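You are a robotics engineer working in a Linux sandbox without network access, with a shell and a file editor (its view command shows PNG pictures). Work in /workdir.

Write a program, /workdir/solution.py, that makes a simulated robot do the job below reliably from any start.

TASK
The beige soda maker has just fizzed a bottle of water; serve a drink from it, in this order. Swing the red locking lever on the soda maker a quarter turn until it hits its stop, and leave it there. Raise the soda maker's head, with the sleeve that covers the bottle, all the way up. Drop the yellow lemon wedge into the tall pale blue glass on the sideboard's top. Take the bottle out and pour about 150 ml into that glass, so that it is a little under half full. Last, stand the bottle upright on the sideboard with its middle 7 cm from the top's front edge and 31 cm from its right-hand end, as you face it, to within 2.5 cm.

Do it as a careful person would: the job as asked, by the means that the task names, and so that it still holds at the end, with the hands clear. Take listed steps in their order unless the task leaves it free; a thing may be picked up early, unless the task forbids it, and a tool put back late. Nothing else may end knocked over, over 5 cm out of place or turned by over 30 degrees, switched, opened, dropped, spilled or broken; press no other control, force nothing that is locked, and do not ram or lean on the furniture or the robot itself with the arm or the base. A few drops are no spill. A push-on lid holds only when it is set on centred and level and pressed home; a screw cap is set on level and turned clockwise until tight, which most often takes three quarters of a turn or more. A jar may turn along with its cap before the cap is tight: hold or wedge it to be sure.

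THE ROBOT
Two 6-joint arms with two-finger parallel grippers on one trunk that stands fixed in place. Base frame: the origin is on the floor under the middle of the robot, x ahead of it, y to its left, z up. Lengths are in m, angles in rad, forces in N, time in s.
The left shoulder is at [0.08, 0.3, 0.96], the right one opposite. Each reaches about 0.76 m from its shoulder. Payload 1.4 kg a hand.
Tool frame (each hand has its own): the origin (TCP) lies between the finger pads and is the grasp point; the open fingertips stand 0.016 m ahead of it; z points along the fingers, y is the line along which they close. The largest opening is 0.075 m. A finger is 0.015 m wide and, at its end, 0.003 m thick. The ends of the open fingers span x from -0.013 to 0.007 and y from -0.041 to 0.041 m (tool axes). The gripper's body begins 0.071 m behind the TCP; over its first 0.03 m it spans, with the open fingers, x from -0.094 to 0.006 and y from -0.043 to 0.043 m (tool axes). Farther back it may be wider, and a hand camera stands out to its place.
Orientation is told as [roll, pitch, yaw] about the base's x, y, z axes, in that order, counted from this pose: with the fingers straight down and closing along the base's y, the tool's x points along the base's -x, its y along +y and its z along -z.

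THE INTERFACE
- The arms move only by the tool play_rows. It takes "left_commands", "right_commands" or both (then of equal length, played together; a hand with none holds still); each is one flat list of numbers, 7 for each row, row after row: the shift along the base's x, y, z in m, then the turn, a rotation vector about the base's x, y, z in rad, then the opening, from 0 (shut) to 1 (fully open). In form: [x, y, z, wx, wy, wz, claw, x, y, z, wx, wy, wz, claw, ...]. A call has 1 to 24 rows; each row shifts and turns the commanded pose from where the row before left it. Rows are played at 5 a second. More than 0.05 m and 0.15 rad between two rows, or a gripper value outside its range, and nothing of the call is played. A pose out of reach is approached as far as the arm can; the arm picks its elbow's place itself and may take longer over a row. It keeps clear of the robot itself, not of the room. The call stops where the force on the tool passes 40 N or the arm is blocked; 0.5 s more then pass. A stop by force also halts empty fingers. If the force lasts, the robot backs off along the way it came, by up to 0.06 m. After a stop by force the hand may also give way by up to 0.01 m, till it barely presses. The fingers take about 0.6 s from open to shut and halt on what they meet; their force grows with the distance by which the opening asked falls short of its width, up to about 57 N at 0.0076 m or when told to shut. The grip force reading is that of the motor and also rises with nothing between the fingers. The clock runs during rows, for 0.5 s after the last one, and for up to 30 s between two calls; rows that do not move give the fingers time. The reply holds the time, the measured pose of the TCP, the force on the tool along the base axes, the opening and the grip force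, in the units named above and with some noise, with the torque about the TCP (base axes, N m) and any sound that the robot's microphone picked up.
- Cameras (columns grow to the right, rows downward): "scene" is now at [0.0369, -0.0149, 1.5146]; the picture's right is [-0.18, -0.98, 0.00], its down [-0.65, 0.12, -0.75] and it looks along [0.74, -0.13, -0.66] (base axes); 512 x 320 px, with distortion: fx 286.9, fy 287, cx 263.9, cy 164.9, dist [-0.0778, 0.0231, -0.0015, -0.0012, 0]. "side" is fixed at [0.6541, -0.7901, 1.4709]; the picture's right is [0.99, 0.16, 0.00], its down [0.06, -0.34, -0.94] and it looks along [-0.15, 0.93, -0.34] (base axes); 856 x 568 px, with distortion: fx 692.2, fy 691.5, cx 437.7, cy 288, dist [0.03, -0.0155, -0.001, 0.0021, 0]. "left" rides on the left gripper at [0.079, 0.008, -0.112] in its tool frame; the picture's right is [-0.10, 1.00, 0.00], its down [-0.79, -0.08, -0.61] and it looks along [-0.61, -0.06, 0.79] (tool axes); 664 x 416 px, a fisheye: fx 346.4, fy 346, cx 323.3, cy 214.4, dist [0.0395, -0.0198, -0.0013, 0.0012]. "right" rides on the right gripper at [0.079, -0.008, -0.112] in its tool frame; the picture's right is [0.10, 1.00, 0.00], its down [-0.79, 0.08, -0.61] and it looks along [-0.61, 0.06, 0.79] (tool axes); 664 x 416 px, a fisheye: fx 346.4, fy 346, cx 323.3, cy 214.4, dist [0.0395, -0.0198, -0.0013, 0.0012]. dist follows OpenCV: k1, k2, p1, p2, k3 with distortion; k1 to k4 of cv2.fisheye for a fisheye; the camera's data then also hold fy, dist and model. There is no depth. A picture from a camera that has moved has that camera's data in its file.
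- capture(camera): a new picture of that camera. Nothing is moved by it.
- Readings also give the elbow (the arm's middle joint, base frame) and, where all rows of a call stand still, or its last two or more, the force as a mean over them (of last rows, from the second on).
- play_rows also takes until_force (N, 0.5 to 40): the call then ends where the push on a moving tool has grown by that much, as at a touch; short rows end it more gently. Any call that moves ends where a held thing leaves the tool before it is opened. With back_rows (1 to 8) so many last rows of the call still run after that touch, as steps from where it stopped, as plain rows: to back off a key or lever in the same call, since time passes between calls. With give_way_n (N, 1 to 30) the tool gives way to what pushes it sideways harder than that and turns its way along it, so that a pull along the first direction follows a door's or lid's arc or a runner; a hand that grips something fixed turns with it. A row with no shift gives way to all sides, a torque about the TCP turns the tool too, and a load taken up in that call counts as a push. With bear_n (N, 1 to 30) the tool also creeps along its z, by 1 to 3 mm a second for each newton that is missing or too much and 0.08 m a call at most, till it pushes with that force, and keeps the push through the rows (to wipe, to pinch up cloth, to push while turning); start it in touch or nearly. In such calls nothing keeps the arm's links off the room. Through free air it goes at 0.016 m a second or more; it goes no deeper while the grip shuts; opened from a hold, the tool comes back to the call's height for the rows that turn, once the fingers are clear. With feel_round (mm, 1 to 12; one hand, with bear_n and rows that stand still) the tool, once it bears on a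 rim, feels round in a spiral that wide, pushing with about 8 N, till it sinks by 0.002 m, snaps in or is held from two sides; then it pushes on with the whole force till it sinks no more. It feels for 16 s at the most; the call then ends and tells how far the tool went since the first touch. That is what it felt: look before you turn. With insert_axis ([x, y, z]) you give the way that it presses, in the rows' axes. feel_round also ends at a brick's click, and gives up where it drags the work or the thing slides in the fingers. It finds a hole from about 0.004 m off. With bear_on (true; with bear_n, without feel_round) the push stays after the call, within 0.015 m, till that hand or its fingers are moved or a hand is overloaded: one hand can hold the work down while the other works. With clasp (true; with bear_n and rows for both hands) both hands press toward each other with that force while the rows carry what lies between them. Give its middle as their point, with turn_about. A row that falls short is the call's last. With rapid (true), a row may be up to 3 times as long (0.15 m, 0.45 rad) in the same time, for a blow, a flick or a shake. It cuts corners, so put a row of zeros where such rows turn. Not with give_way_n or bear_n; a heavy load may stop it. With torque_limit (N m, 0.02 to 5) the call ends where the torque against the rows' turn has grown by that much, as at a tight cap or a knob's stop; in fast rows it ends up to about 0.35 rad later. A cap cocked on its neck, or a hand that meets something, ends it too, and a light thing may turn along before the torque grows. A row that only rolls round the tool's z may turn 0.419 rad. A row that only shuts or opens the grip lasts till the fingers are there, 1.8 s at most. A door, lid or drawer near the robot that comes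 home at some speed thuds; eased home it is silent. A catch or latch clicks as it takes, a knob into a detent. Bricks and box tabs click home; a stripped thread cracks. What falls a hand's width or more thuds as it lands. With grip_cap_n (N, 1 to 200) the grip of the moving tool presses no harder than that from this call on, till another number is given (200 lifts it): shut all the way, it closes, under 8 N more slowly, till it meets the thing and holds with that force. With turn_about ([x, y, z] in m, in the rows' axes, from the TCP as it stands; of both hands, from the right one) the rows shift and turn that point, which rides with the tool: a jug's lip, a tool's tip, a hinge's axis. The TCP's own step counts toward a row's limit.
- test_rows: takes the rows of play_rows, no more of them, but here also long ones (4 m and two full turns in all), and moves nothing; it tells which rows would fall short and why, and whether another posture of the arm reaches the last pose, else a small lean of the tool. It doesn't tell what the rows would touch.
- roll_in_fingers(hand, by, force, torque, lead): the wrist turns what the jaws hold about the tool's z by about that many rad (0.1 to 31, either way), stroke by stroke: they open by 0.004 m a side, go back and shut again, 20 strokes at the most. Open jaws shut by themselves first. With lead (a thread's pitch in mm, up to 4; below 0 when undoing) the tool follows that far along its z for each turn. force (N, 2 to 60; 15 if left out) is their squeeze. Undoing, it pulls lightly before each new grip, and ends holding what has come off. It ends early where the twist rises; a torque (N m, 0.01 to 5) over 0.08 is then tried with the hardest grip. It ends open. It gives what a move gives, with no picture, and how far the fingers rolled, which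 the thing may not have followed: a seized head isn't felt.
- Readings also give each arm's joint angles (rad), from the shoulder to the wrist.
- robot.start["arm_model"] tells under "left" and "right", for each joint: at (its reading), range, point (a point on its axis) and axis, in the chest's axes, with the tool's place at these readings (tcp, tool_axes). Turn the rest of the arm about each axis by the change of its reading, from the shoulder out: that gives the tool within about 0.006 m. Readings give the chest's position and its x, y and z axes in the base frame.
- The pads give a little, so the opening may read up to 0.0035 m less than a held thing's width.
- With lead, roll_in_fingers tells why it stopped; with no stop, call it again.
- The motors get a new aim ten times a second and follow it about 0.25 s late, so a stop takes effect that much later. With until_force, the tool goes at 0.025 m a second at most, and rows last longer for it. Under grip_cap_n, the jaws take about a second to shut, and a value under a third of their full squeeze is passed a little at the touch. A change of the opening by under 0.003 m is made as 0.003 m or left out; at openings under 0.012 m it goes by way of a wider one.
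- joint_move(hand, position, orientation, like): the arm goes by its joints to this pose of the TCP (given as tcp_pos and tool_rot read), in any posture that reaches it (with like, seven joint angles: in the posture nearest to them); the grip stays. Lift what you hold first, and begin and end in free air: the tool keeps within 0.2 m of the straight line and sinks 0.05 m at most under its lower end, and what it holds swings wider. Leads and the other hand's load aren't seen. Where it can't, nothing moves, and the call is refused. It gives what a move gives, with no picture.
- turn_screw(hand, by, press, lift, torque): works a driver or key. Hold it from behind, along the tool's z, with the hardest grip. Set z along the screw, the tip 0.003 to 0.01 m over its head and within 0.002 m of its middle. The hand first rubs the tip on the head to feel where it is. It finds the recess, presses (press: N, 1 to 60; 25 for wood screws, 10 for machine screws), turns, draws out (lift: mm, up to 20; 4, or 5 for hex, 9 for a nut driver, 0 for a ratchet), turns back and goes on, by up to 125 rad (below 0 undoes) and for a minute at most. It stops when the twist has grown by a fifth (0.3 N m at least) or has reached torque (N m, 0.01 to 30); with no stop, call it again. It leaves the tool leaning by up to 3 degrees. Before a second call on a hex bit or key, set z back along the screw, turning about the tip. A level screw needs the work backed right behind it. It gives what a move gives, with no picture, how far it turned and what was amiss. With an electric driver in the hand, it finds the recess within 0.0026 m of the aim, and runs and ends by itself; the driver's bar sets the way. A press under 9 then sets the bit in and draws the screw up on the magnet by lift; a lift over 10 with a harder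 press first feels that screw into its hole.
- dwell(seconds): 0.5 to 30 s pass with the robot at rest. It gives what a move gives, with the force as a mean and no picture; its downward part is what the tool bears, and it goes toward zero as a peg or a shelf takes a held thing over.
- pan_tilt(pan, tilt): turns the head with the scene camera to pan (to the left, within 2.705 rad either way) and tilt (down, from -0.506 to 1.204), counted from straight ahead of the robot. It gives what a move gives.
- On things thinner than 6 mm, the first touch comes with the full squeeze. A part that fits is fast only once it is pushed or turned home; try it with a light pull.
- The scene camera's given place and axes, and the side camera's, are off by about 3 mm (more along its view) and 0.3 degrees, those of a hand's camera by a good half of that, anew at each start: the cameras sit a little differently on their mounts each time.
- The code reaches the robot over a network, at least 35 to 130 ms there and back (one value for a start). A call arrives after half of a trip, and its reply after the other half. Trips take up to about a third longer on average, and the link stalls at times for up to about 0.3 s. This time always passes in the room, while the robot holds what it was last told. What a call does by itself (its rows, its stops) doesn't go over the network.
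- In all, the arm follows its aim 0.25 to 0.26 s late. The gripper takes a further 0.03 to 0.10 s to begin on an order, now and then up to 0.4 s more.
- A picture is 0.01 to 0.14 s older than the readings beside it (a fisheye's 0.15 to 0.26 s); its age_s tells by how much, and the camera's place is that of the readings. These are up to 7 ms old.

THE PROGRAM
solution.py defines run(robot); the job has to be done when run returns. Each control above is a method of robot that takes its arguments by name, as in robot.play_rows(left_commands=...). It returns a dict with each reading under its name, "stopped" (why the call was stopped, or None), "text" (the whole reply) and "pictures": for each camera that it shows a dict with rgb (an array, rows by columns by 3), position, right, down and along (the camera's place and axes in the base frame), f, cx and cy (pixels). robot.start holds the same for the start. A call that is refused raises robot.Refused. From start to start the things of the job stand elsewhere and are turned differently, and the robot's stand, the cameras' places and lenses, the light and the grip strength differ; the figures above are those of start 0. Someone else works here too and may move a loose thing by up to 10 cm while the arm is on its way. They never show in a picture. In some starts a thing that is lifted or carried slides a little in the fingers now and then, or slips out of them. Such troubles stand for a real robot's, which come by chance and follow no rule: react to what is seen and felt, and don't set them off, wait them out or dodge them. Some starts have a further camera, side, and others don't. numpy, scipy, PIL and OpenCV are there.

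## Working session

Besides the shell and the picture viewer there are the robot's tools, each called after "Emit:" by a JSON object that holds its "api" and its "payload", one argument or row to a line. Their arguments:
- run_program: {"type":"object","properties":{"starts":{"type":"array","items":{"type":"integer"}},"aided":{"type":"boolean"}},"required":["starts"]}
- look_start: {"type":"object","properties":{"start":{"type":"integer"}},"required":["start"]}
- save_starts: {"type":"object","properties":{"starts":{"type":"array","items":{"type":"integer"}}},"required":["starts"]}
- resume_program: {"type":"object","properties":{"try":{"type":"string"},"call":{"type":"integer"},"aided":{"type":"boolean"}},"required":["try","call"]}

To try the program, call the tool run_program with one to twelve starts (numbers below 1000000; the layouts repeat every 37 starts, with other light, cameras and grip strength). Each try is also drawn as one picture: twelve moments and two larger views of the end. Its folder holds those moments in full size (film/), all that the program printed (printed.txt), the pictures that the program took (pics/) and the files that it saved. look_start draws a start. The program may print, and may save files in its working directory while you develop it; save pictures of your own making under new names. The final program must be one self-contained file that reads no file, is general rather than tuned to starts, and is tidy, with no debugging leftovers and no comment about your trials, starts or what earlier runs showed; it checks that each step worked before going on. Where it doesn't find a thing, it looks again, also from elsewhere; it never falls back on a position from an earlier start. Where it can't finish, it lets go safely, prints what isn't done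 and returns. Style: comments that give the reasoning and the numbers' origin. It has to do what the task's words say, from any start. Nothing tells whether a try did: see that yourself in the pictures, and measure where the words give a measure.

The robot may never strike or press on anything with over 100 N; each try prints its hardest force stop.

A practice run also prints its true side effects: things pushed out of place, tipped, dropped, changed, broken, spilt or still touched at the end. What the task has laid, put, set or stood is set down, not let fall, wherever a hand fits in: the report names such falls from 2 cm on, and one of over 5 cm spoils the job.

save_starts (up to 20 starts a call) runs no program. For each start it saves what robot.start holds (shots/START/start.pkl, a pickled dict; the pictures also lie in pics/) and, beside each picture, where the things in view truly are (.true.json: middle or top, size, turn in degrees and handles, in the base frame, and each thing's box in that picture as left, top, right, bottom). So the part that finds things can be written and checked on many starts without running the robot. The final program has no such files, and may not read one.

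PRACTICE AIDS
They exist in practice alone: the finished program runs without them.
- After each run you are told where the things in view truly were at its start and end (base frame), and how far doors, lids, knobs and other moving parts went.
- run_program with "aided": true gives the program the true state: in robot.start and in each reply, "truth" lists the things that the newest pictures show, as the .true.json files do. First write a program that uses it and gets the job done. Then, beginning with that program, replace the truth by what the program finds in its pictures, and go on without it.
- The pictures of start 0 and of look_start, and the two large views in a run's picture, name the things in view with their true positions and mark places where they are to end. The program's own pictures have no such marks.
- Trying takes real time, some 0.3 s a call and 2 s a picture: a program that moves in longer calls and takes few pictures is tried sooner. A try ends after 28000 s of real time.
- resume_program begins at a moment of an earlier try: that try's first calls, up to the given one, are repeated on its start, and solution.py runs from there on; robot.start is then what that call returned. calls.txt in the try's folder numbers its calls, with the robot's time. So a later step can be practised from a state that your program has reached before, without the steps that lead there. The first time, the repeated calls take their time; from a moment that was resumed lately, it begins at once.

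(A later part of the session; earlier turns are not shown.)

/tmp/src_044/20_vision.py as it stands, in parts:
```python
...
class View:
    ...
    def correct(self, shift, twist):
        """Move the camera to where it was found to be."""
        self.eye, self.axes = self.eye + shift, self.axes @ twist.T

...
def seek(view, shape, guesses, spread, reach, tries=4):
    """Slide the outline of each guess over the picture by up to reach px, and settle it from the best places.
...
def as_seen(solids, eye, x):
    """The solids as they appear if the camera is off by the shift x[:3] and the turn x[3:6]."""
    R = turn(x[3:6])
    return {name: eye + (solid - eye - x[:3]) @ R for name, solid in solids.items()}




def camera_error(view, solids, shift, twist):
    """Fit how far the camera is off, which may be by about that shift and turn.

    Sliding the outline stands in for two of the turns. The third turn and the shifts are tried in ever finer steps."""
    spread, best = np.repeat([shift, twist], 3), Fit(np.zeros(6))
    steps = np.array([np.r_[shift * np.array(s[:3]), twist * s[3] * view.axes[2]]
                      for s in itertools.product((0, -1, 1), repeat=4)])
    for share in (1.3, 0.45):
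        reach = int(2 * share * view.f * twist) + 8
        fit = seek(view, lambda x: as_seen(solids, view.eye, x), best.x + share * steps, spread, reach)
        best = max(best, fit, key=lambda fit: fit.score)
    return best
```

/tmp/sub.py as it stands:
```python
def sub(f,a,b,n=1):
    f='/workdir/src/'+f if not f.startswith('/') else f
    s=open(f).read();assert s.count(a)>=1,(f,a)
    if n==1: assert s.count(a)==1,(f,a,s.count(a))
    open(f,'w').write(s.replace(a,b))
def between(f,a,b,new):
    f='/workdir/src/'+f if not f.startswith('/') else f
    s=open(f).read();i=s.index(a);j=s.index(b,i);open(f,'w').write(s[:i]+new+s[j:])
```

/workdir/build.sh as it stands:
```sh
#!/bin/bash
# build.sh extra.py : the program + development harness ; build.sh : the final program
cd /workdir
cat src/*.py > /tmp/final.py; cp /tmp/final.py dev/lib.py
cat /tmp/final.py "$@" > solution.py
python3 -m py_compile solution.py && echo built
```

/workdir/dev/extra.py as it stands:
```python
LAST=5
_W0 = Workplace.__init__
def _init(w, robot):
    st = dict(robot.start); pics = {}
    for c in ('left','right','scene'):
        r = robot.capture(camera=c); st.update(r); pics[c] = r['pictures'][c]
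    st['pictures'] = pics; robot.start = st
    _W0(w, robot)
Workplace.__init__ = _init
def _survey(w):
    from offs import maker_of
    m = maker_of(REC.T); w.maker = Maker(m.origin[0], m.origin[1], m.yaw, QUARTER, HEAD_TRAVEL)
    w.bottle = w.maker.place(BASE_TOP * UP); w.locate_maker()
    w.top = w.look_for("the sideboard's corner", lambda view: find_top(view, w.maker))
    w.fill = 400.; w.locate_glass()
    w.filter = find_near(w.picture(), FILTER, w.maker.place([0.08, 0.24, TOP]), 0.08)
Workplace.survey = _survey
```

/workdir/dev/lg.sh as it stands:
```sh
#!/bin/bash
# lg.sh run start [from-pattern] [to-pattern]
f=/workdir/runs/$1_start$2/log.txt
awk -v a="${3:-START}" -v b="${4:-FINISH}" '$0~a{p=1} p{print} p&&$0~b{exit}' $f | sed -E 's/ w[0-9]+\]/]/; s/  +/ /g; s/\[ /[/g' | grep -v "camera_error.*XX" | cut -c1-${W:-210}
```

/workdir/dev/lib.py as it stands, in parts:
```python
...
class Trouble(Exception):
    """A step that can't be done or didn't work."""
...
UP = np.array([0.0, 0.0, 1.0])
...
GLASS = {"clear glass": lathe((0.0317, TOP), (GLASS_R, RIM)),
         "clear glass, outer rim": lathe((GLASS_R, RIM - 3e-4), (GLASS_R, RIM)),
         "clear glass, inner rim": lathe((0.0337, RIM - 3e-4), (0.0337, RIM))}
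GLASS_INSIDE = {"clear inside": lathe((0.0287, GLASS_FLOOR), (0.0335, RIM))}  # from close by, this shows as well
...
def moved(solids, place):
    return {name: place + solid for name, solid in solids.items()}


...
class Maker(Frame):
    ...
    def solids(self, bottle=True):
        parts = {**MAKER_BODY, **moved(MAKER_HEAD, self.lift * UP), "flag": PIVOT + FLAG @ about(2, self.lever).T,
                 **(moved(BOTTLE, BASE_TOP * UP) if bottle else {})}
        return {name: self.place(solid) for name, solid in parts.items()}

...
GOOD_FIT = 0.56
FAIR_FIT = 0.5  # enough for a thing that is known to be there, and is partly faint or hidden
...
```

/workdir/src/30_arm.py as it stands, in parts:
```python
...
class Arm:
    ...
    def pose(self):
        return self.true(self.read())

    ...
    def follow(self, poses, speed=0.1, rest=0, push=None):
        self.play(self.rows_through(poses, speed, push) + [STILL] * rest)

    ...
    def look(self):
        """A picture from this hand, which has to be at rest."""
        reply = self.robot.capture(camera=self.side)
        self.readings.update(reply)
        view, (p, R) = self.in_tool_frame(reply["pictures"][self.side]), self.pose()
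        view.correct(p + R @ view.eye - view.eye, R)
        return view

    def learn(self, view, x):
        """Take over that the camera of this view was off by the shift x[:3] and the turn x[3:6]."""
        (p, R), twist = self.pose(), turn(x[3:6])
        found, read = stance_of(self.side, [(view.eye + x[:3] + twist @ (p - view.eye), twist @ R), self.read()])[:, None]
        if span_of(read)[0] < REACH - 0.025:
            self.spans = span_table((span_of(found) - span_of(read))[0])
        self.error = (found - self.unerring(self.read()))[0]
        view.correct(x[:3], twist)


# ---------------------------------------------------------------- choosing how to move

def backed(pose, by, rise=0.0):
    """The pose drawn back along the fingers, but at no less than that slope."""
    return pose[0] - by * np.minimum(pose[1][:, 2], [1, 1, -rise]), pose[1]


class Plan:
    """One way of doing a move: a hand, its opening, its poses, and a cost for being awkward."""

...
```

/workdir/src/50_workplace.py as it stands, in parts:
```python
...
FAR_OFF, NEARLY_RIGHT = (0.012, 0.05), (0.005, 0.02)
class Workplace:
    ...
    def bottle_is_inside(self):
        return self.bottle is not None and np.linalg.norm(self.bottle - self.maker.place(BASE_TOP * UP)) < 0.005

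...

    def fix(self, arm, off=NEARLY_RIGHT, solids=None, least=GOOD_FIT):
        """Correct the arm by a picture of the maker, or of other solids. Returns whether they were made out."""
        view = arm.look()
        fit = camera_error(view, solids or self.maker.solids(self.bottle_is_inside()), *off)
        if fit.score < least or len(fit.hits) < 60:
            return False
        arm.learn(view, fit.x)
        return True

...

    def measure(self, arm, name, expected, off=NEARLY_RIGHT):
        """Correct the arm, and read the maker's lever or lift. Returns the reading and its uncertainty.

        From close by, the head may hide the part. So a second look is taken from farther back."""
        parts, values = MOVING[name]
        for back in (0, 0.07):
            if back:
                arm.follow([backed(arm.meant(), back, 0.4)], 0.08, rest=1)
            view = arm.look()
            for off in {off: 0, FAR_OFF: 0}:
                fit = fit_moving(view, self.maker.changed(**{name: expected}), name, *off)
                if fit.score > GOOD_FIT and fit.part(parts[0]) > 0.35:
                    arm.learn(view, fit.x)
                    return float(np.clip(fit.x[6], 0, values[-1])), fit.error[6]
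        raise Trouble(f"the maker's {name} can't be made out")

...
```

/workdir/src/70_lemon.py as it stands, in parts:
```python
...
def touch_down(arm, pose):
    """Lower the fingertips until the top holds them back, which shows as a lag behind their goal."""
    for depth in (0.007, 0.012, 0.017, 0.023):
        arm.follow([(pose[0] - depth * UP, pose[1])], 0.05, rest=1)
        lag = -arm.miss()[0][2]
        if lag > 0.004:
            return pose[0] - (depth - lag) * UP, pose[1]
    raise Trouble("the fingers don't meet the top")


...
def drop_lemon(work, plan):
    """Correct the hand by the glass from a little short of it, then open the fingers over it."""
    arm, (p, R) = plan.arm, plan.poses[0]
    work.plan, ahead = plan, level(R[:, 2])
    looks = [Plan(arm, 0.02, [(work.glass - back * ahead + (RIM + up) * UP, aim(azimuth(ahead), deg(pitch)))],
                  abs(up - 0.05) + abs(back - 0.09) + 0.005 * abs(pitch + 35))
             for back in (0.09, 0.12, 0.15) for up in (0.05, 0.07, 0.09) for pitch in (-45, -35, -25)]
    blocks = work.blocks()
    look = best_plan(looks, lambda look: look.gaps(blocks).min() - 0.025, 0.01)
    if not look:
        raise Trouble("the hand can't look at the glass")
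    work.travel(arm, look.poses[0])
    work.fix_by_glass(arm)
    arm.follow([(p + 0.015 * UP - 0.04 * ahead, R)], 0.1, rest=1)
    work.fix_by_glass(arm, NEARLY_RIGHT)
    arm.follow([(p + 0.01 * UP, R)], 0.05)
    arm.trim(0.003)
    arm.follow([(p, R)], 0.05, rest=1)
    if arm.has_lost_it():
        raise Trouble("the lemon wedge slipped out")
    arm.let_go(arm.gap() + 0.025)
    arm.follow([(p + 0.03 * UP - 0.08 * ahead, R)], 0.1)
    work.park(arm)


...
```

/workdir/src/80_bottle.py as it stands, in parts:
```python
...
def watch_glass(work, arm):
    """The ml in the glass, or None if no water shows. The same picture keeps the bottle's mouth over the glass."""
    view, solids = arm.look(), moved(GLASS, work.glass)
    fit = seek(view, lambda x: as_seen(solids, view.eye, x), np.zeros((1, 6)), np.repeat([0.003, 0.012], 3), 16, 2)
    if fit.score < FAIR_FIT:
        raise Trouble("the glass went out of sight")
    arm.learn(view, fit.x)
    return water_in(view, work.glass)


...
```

```bash
cd /workdir/dev; python3 - <<'E'
from sub import *
between('50_workplace.py','    def fix(self, arm, off=NEARLY_RIGHT','    def measure(self','''    def fix(self, arm, off=NEARLY_RIGHT, least=GOOD_FIT):
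        """Correct the arm by a picture of the maker. Returns whether that was made out."""
        view = arm.look()
        fit = camera_error(view, self.maker.solids(self.bottle_is_inside()), *off)
        if fit.score < least or len(fit.hits) < 60:
            return False
        arm.learn(view, fit.x)
        return True

    def fix_by_glass(self, arm, off):
        """Correct the arm by the glass. That alone tells little of the camera's turn, so the maker counts at first."""
        view, before, glass = arm.look(), arm.pose()[0], moved({**GLASS, **GLASS_INSIDE}, self.glass)
        rough = camera_error(view, {**self.maker.solids(self.bottle_is_inside()), **glass}, *off)
        fit = slight_error(view, glass, rough.x)
        with arm.on_trial():
            arm.learn(view, fit.x)
            # A correction that is too large for the arm means that the glass was moved.
            if min(rough.score, fit.score) < 0.9 * FAIR_FIT or np.linalg.norm(arm.pose()[0] - before) > 2 * off[0] + 0.012:
                raise Trouble("the glass isn't where it was seen")

''')
sub('20_vision.py','''        best = max(best, fit, key=lambda fit: fit.score)
    return best
''','''        best = max(best, fit, key=lambda fit: fit.score)
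    return best


def slight_error(view, solids, guess=np.zeros(6)):
    """Fit how far the camera is off, where that is known to some 0.003 m and 0.7 degrees."""
    return seek(view, lambda x: as_seen(solids, view.eye, x), guess[None], np.repeat([0.003, 0.012], 3), 16, 2)

''')
sub('20_vision.py','''for name, solid in solids.items()}




def camera_error''','''for name, solid in solids.items()}


def camera_error''')
sub('80_bottle.py','''    view, solids = arm.look(), moved(GLASS, work.glass)
    fit = seek(view, lambda x: as_seen(solids, view.eye, x), np.zeros((1, 6)), np.repeat([0.003, 0.012], 3), 16, 2)
''','''    view = arm.look()
    fit = slight_error(view, moved(GLASS, work.glass))
''')
sub('80_bottle.py','work.fix_by_glass(arm)\n','work.fix_by_glass(arm, FAR_OFF)\n')
sub('30_arm.py','''        view.correct(x[:3], twist)
''','''        view.correct(x[:3], twist)

    @contextlib.contextmanager
    def on_trial(self):
        """What is learnt within is given up again if trouble follows."""
        known = self.error, self.spans
        try:
            yield
        except Trouble:
            self.error, self.spans = known
            raise
''')
sub('70_lemon.py','''    work.fix_by_glass(arm)
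    arm.follow([(p + 0.015 * UP - 0.04 * ahead, R)], 0.1, rest=1)
    work.fix_by_glass(arm, NEARLY_RIGHT)
''','''    with arm.on_trial():
        work.fix_by_glass(arm, FAR_OFF)
        arm.follow([(p + 0.015 * UP - 0.04 * ahead, R)], 0.1, rest=1)
        work.fix_by_glass(arm, NEARLY_RIGHT)
''')
sub('70_lemon.py','for depth in (0.007, 0.012, 0.017, 0.023):','for depth in (0.007, 0.012, 0.017, 0.023, 0.029, 0.035, 0.041):')
E
cd ..; cat dev/sub.py; grep -n "fix_by_glass\|\.fix(" src/*.py dev/fake*.py; ./build.sh dev/harness.py
```

```text
def sub(f,a,b,n=1):
    f='/workdir/src/'+f if not f.startswith('/') else f
    s=open(f).read();assert s.count(a)>=1,(f,a)
    if n==1: assert s.count(a)==1,(f,a,s.count(a))
    open(f,'w').write(s.replace(a,b))
def between(f,a,b,new):
    f='/workdir/src/'+f if not f.startswith('/') else f
    s=open(f).read();i=s.index(a);j=s.index(b,i);open(f,'w').write(s[:i]+new+s[j:])
src/50_workplace.py:228:    def fix_by_glass(self, arm, off):
src/50_workplace.py:272:        if not self.fix(arm, FAR_OFF):
src/50_workplace.py:277:        self.fix(arm)
src/70_lemon.py:142:        work.fix(arm, FAR_OFF, least=FAIR_FIT)
src/70_lemon.py:221:        work.fix_by_glass(arm, FAR_OFF)
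src/70_lemon.py:223:        work.fix_by_glass(arm, NEARLY_RIGHT)
src/80_bottle.py:188:        work.fix_by_glass(arm, FAR_OFF)
src/80_bottle.py:218:    work.fix(arm, FAR_OFF)
src/80_bottle.py:223:    work.fix(arm)
built
```

Emit:
{"api": "resume_program", "payload": {
  "try": "044_start19",
  "call": 95,
  "aided": true
}}

```text
start 19: the program ran to its end; ended at 255 s after 48 calls; force stops 0; side effects: none; picture: runs/049_start19/film.png
truly, at the start (base frame, m): soda maker catch middle [0.706, 0.066, 1.176], turned to 0.0 degrees (shut 0.0, open 90.0); soda maker head middle [0.657, 0.119, 1.132], slid to 0.135 (shut 0.0, open 0.138); lemon wedge middle [0.561, 0.235, 0.867], turned 89.0 degrees; tall glass middle [0.58, -0.09, 0.925], turned 2.0 degrees; soda bottle middle [0.656, 0.119, 0.989], turned 180.0 degrees; filter spigot middle [0.644, 0.379, 1.044], turned to 0.0 degrees (shut 0.0, open 60.0); linen cupboard drawer middle [0.624, 0.1, 0.733], slid to 0.0 (shut 0.0, open 0.304); water filter middle [0.734, 0.379, 0.99], turned -90.0 degrees; dispenser knob middle [0.606, 0.62, 1.026], turned to 0.0 degrees (shut 0.0, open 360.0); fizz button middle [0.661, 0.119, 1.159], slid to -0.0 (shut 0.0, open 0.003); soda maker middle [0.701, 0.119, 1.08], turned -90.0 degrees; filter reservoir middle [0.756, 0.379, 1.145], turned -90.0 degrees; cereal dispenser middle [0.676, 0.62, 1.035], turned -90.0 degrees
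truly, at the end (base frame, m): soda maker catch middle [0.698, 0.06, 1.176], turned to 90.0 degrees (shut 0.0, open 90.0); soda maker head middle [0.653, 0.118, 1.267], slid to 0.0 (shut 0.0, open 0.138); lemon wedge middle [0.575, -0.099, 0.876], turned 151.0 degrees; tall glass middle [0.58, -0.09, 0.925], turned 2.0 degrees; soda bottle middle [0.653, 0.118, 0.989], turned -180.0 degrees; dispenser knob middle [0.606, 0.62, 1.026], turned to 0.0 degrees (shut 0.0, open 360.0); filter spigot middle [0.644, 0.379, 1.044], turned to 0.0 degrees (shut 0.0, open 60.0); cereal dispenser middle [0.676, 0.62, 1.035], turned -90.0 degrees
truly, parts that move: soda maker catch turns from 0 (shut) to 90 (open) degrees: 0 at the start, 0 to 90 on the way, 90 at the end; soda maker head slides from 0 (shut) to 138 (open) mm: 135 at the start, 0 to 135 on the way, 0 at the end; filter spigot turns from 0 (shut) to 60 (open) degrees: 0 at the start, 0 to 0 on the way, 0 at the end; linen cupboard drawer slides from 0 (shut) to 304 (open) mm: 0 at the start, 0 to 0 on the way, 0 at the end; dispenser knob turns from 0 (shut) to 360 (open) degrees: 0 at the start, 0 to 0 on the way, 0 at the end; fizz button slides from 0 (shut) to 3 (open) mm: -0 at the start, -0 to -0 on the way, -0 at the end; ice button slides from 0 (shut) to 3 (open) mm: -0 at the start, -0 to -0 on the way, -0 at the end
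serve_lemon!(the left hand was stopped: stopped in row 4 (left hand): the held thing left the tool; the commanded pose is now the measured one) serve255 w192
```

```bash
cd /workdir; W=190 bash dev/lg.sh 049 19 | cut -c1-190 | tail -50
```

```text
[0 189s] START lever 90 pivot [703 60] lift 135 wedge [653 262 867] glass [580 -90 925] bottle [653 118 989]
[4 189s] locate_maker [698 61 1185] 0.5 | lever 90 pivot [703 60] lift 135 wedge [653 262 867] glass [580 -90 925] bottle [653 118 989]
[6 189s] find_glass [580 -91 0] true [580 -90 925]
[6 189s] locate_glass floor change 0.00
[7 189s] find_near [747 377 860] | lever 90 pivot [703 60] lift 135 wedge [653 262 867] glass [580 -90 925] bottle [653 118 989]
[7 189s] BEGIN serve_lemon
[8 189s] find_lemon (array([646, 258, 0]), 104) true (array([653, 262, 867]), 96.0)
[8 189s] plan_pick l c1.18 room 18 spare 39 p [641 261 879] az -24 pitch -55 wyaw -12 roll 47 gap 0.063 
[11 195s] camera_error score 0.57 n 498 shift [-1 7 -1] turn [-1.5 3.4 -1.6]
[11 195s] learn l cap 9 moved [-3 5 -4] total [-3 5 -4] [-1.5 3.4 -1.6] at [491 283 1013]
[13 199s] find_lemon (array([647, 268, 0]), 92) true (array([653, 262, 867]), 96.0)
[15 201s] trim miss [0 0 0] [-0.1 -0. -0. ] lead [2 0 1]
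[16 201s] find_lemon (array([649, 267, 0]), 92) true (array([653, 262, 867]), 96.0)
[17 203s] touch_down at [0 0 10] miss [-1 1 -17]
[18 207s] set_gap 0.000 -> 0.0156 F 2.7 miss [-5 1 -13]
[20 210s] !! ['stopped in row 4 (left hand): the held thing left the tool; the commanded pose is now the measured one']
[20 210s] TROUBLE serve_lemon the left hand was stopped: stopped in row 4 (left hand): the held thing left the tool; the commanded pose is now the measured one | lever 90 pivot [703 60] lift
[21 211s] set_gap 0.040 -> 0.0401 F 0.1 miss [0 0 0]
[24 218s] locate_maker [698 61 1185] 0.5 | lever 90 pivot [703 60] lift 135 wedge [654 267 867] glass [580 -90 925] bottle [653 118 989]
[25 218s] camera_error score 0.77 n 224 shift [-2 -1 2] turn [0.1 0. -0. ]
[25 218s] fit_moving score 0.77 n 225 shift [-2 -1 2] turn [0.1 0. -0. ] value 1.5535 +- 0.1006 part 0.77 0.75 | lever 90 pivot [703 60] lift 135 wedge [654 267 867] glass [580 -90 925] bott
[26 218s] find_glass [580 -91 0] true [580 -90 925]
[26 218s] locate_glass floor change 0.01
[26 218s] BEGIN serve_lemon
[27 218s] find_lemon (array([646, 266, 0]), 132) true (array([654, 267, 867]), 132.0)
[27 218s] plan_pick l c0.84 room 23 spare 45 p [640 268 879] az -13 pitch -55 wyaw -5 roll 37 gap 0.055 
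[29 223s] camera_error score 0.57 n 513 shift [1 1 1] turn [0. 0. -0.2]
[29 223s] learn l cap 16 moved [0 1 1] total [-2 6 -5] [-1.1 3.6 -2. ] at [494 280 1019]
[31 227s] find_lemon (array([648, 274, 0]), 128) true (array([654, 267, 867]), 132.0)
[32 228s] trim miss [0 0 0] [0.1 -0.3 -0.2] lead [0 0 0]
[33 228s] find_lemon (array([650, 274, 0]), 124) true (array([654, 267, 867]), 132.0)
[34 230s] touch_down at [0 0 9] miss [0 1 -16]
[35 234s] set_gap 0.000 -> 0.0136 F 6.0 miss [-2 2 -11]
[37 237s] plan_drop l c0.35 room 10 spare 67 p [572 -85 1022] az -37 pitch -20 wyaw 0 roll -0 gap 0.040 
[39 240s] camera_error score 0.71 n 722 shift [-3 -7 -8] turn [-1.5 -1. 1.5]
[39 240s] learn l cap 19 moved [-1 -5 -3] total [4 4 -16] [2.9 2.7 -1. ] at [507 -42 1053]
[41 243s] camera_error score 0.77 n 674 shift [1 2 -1] turn [-0.5 0. -0. ]
[41 243s] learn l cap 20 moved [1 3 -1] total [7 5 -19] [2.7 2.5 -0.7] at [540 -59 1039]
[43 246s] trim miss [0 0 -2] [0.1 -0. -0. ] lead [0 -1 3]
[45 249s] !! ['heard: thud']
[45 249s] set_gap 0.039 -> 0.0384 F 0.1 miss [1 0 0]
[48 255s] find_glass [580 -91 0] true [580 -90 925]
[48 255s] locate_glass floor change 0.31
[48 255s] END serve_lemon | lever 90 pivot [703 60] lift 135 wedge [575 -99 876] glass [580 -90 925] bottle [653 118 989]
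[48 255s] FINISH lever 90 pivot [703 60] lift 135 wedge [575 -99 876] glass [580 -90 925] bottle [653 118 989]
```

```bash
cd /workdir; : > dev/extra.py; ./build.sh dev/harness.py; cat dev/all.sh; cat dev/fake_patch.py | head -60; time bash dev/all.sh 2>&1 | grep -v "Not done" | cut -c1-200 | tail -45
```

```text
built
cd /workdir; ./build.sh dev/harness.py; cd dev; export OMP_NUM_THREADS=1; (python3 fake.py "range(0,37,2)" -v > /tmp/f0.txt 2>&1 &  python3 fake.py "range(1,37,2)" -v > /tmp/f1.txt 2>&1; wait); grep -hE "^[0-9]+ t|^Not|Error|Trace" /tmp/f0.txt /tmp/f1.txt | sort -n | cut -c1-260 | sed 's/calls.*cpu/cpu/'
S.find_maker=lambda v:(S.Maker(*R.L['maker']),np.zeros(6))
S.find_top=lambda v,m:S.Frame(*R.L['top'])
S.bottle_holds=lambda v,f:400.
S.find_glass=lambda v,s:R.L['glass']
S.find_lemon=lambda v,ok:R.L['lemon'] and S.Frame(*R.L['lemon'])
S.find_near=lambda v,so,foot,w:R.work.maker.place([0.1,0.26,0.86]) if so is S.FILTER else foot
W.locate_maker=lambda w:w.picture()
def fix(w,arm,off=None,solids=None,least=0): R.t+=1;return arm.look()
W.fix=fix
def measure(w,arm,name,expected,off=None): R.t+=1.5;arm.look();return expected,0.01
W.measure=measure
S.touch_down=lambda arm,pose:(arm.follow([pose],0.05,rest=1),pose)[1]
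lg=S.Arm.let_go
def let_go(arm,gap):
    p,Rm=arm.pose()
    if arm.holds=='wedge': R.L['lemon']=None if p[2]>0.95 else (*(p+Rm@S.PINCH)[:2],S.azimuth(Rm@(arm.load[-1,:3]-arm.load[0,:3])))
    lg(arm,gap)
S.Arm.let_go=let_go
S.floor_colours=lambda v,g:np.arange(10.)*(R.L['lemon'] is None)
S.seek=lambda *a,**k:S.Fit(np.zeros(6),np.ones(100))
def water_in(v,g):
    R.w=getattr(R,'w',0)+18
    return R.w if R.w>60 else None
S.water_in=water_in
S.sight_grip=lambda w,a:a.look()
W.read_lever=lambda w:w.picture()
S.under_neck=lambda v,f:f
built
0 t 214 cpu 8 swing:27 swing:47 squee:73 lift_:101 serve:133 pour_:189 put_b:214 
1 t 179 cpu 8 swing:30 squee:56 lift_:83 serve:116 pour_:164 put_b:179 
2 t 201 cpu 10 swing:27 swing:45 squee:67 lift_:90 serve:123 pour_:180 put_b:201 
3 t 204 cpu 9 swing:26 swing:45 squee:67 lift_:90 serve:123 pour_:181 put_b:204 
4 t 187 cpu 7 swing:29 squee:49 lift_:78 serve:109 pour_:164 put_b:187 
5 t 176 cpu 5 swing:27 squee:49 lift_:78 serve:110 pour_:159 put_b:176 
6 t 199 cpu 7 swing:28 squee:50 lift_:79 serve:112 pour_:168 put_b:199 
7 t 182 cpu 8 swing:30 squee:56 lift_:83 serve:117 pour_:166 put_b:182 
8 t 196 cpu 8 swing:29 squee:52 lift_:82 serve:117 pour_:172 put_b:196 
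9 t 207 cpu 11 swing:28 swing:46 squee:69 lift_:91 serve:129 pour_:185 put_b:207 
10 t 185 cpu 5 swing:28 squee:52 lift_:80 serve:113 pour_:166 put_b:185 
11 t 259 cpu 53 swing:50 swing:93 squee:115 lift_:144 serve:177 pour_:236 put_b:259 
12 t 183 cpu 7 swing:29 squee:54 lift_:84 serve:117 pour_:166 put_b:183 
13 t 233 cpu 25 swing:44 swing:64 squee:86 lift_:114 serve:150 pour_:209 put_b:233 
14 t 186 cpu 5 swing:26 squee:48 lift_:75 serve:105 pour_:160 put_b:186 
15 t 201 cpu 7 swing:29 squee:51 lift_:79 serve:112 pour_:171 put_b:201 
16 t 195 cpu 7 swing:29 squee:51 lift_:79 serve:113 pour_:169 put_b:195 
17 t 189 cpu 6 swing:28 squee:48 lift_:75 serve:107 pour_:163 put_b:189 
18 t 189 cpu 9 swing:26 swing:44 squee:67 lift_:89 serve:120 pour_:172 put_b:189 
19 t 217 cpu 9 swing:27 swing:48 squee:75 lift_:103 serve:136 pour_:194 put_b:217 
20 t 184 cpu 5 swing:26 squee:47 lift_:73 serve:104 pour_:159 put_b:184 
21 t 178 cpu 7 swing:29 squee:52 lift_:81 serve:115 pour_:164 put_b:178 
22 t 194 cpu 7 swing:29 squee:53 lift_:82 serve:114 pour_:171 put_b:194 
23 t 193 cpu 5 swing:27 squee:49 lift_:77 serve:109 pour_:166 put_b:193 
24 t 197 cpu 9 swing:30 squee:56 lift_:83 serve:119 pour_:175 put_b:197 
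25 t 180 cpu 6 swing:28 squee:48 lift_:75 serve:110 pour_:161 put_b:180 
26 t 235 cpu 10 swing:27 swing:45 squee:68 lift_:90 serve:122 serve:153 pour_:211 put_b:235 
27 t 228 cpu 23 swing:43 swing:62 squee:84 lift_:113 serve:146 pour_:205 put_b:228 
28 t 189 cpu 6 swing:28 squee:50 lift_:78 serve:110 pour_:168 put_b:189 
29 t 175 cpu 6 swing:28 squee:50 lift_:78 serve:111 pour_:160 put_b:175 
30 t 180 cpu 6 swing:29 squee:53 lift_:80 serve:113 pour_:162 put_b:180 
31 t 194 cpu 7 swing:30 squee:52 lift_:81 serve:112 pour_:171 put_b:194 
32 t 178 cpu 7 swing:28 squee:50 lift_:78 serve:110 pour_:161 put_b:178 
33 t 196 cpu 7 swing:29 squee:51 lift_:81 serve:115 pour_:173 put_b:196 
34 t 179 cpu 7 swing:29 squee:55 lift_:82 serve:115 pour_:163 put_b:179 
35 t 178 cpu 7 swing:29 squee:51 lift_:81 serve:113 pour_:162 put_b:178 
36 t 186 cpu 6 swing:27 squee:49 lift_:71 serve:104 pour_:163 put_b:186 
real	4m5.554s
user	6m35.639s
sys	0m4.137s
```

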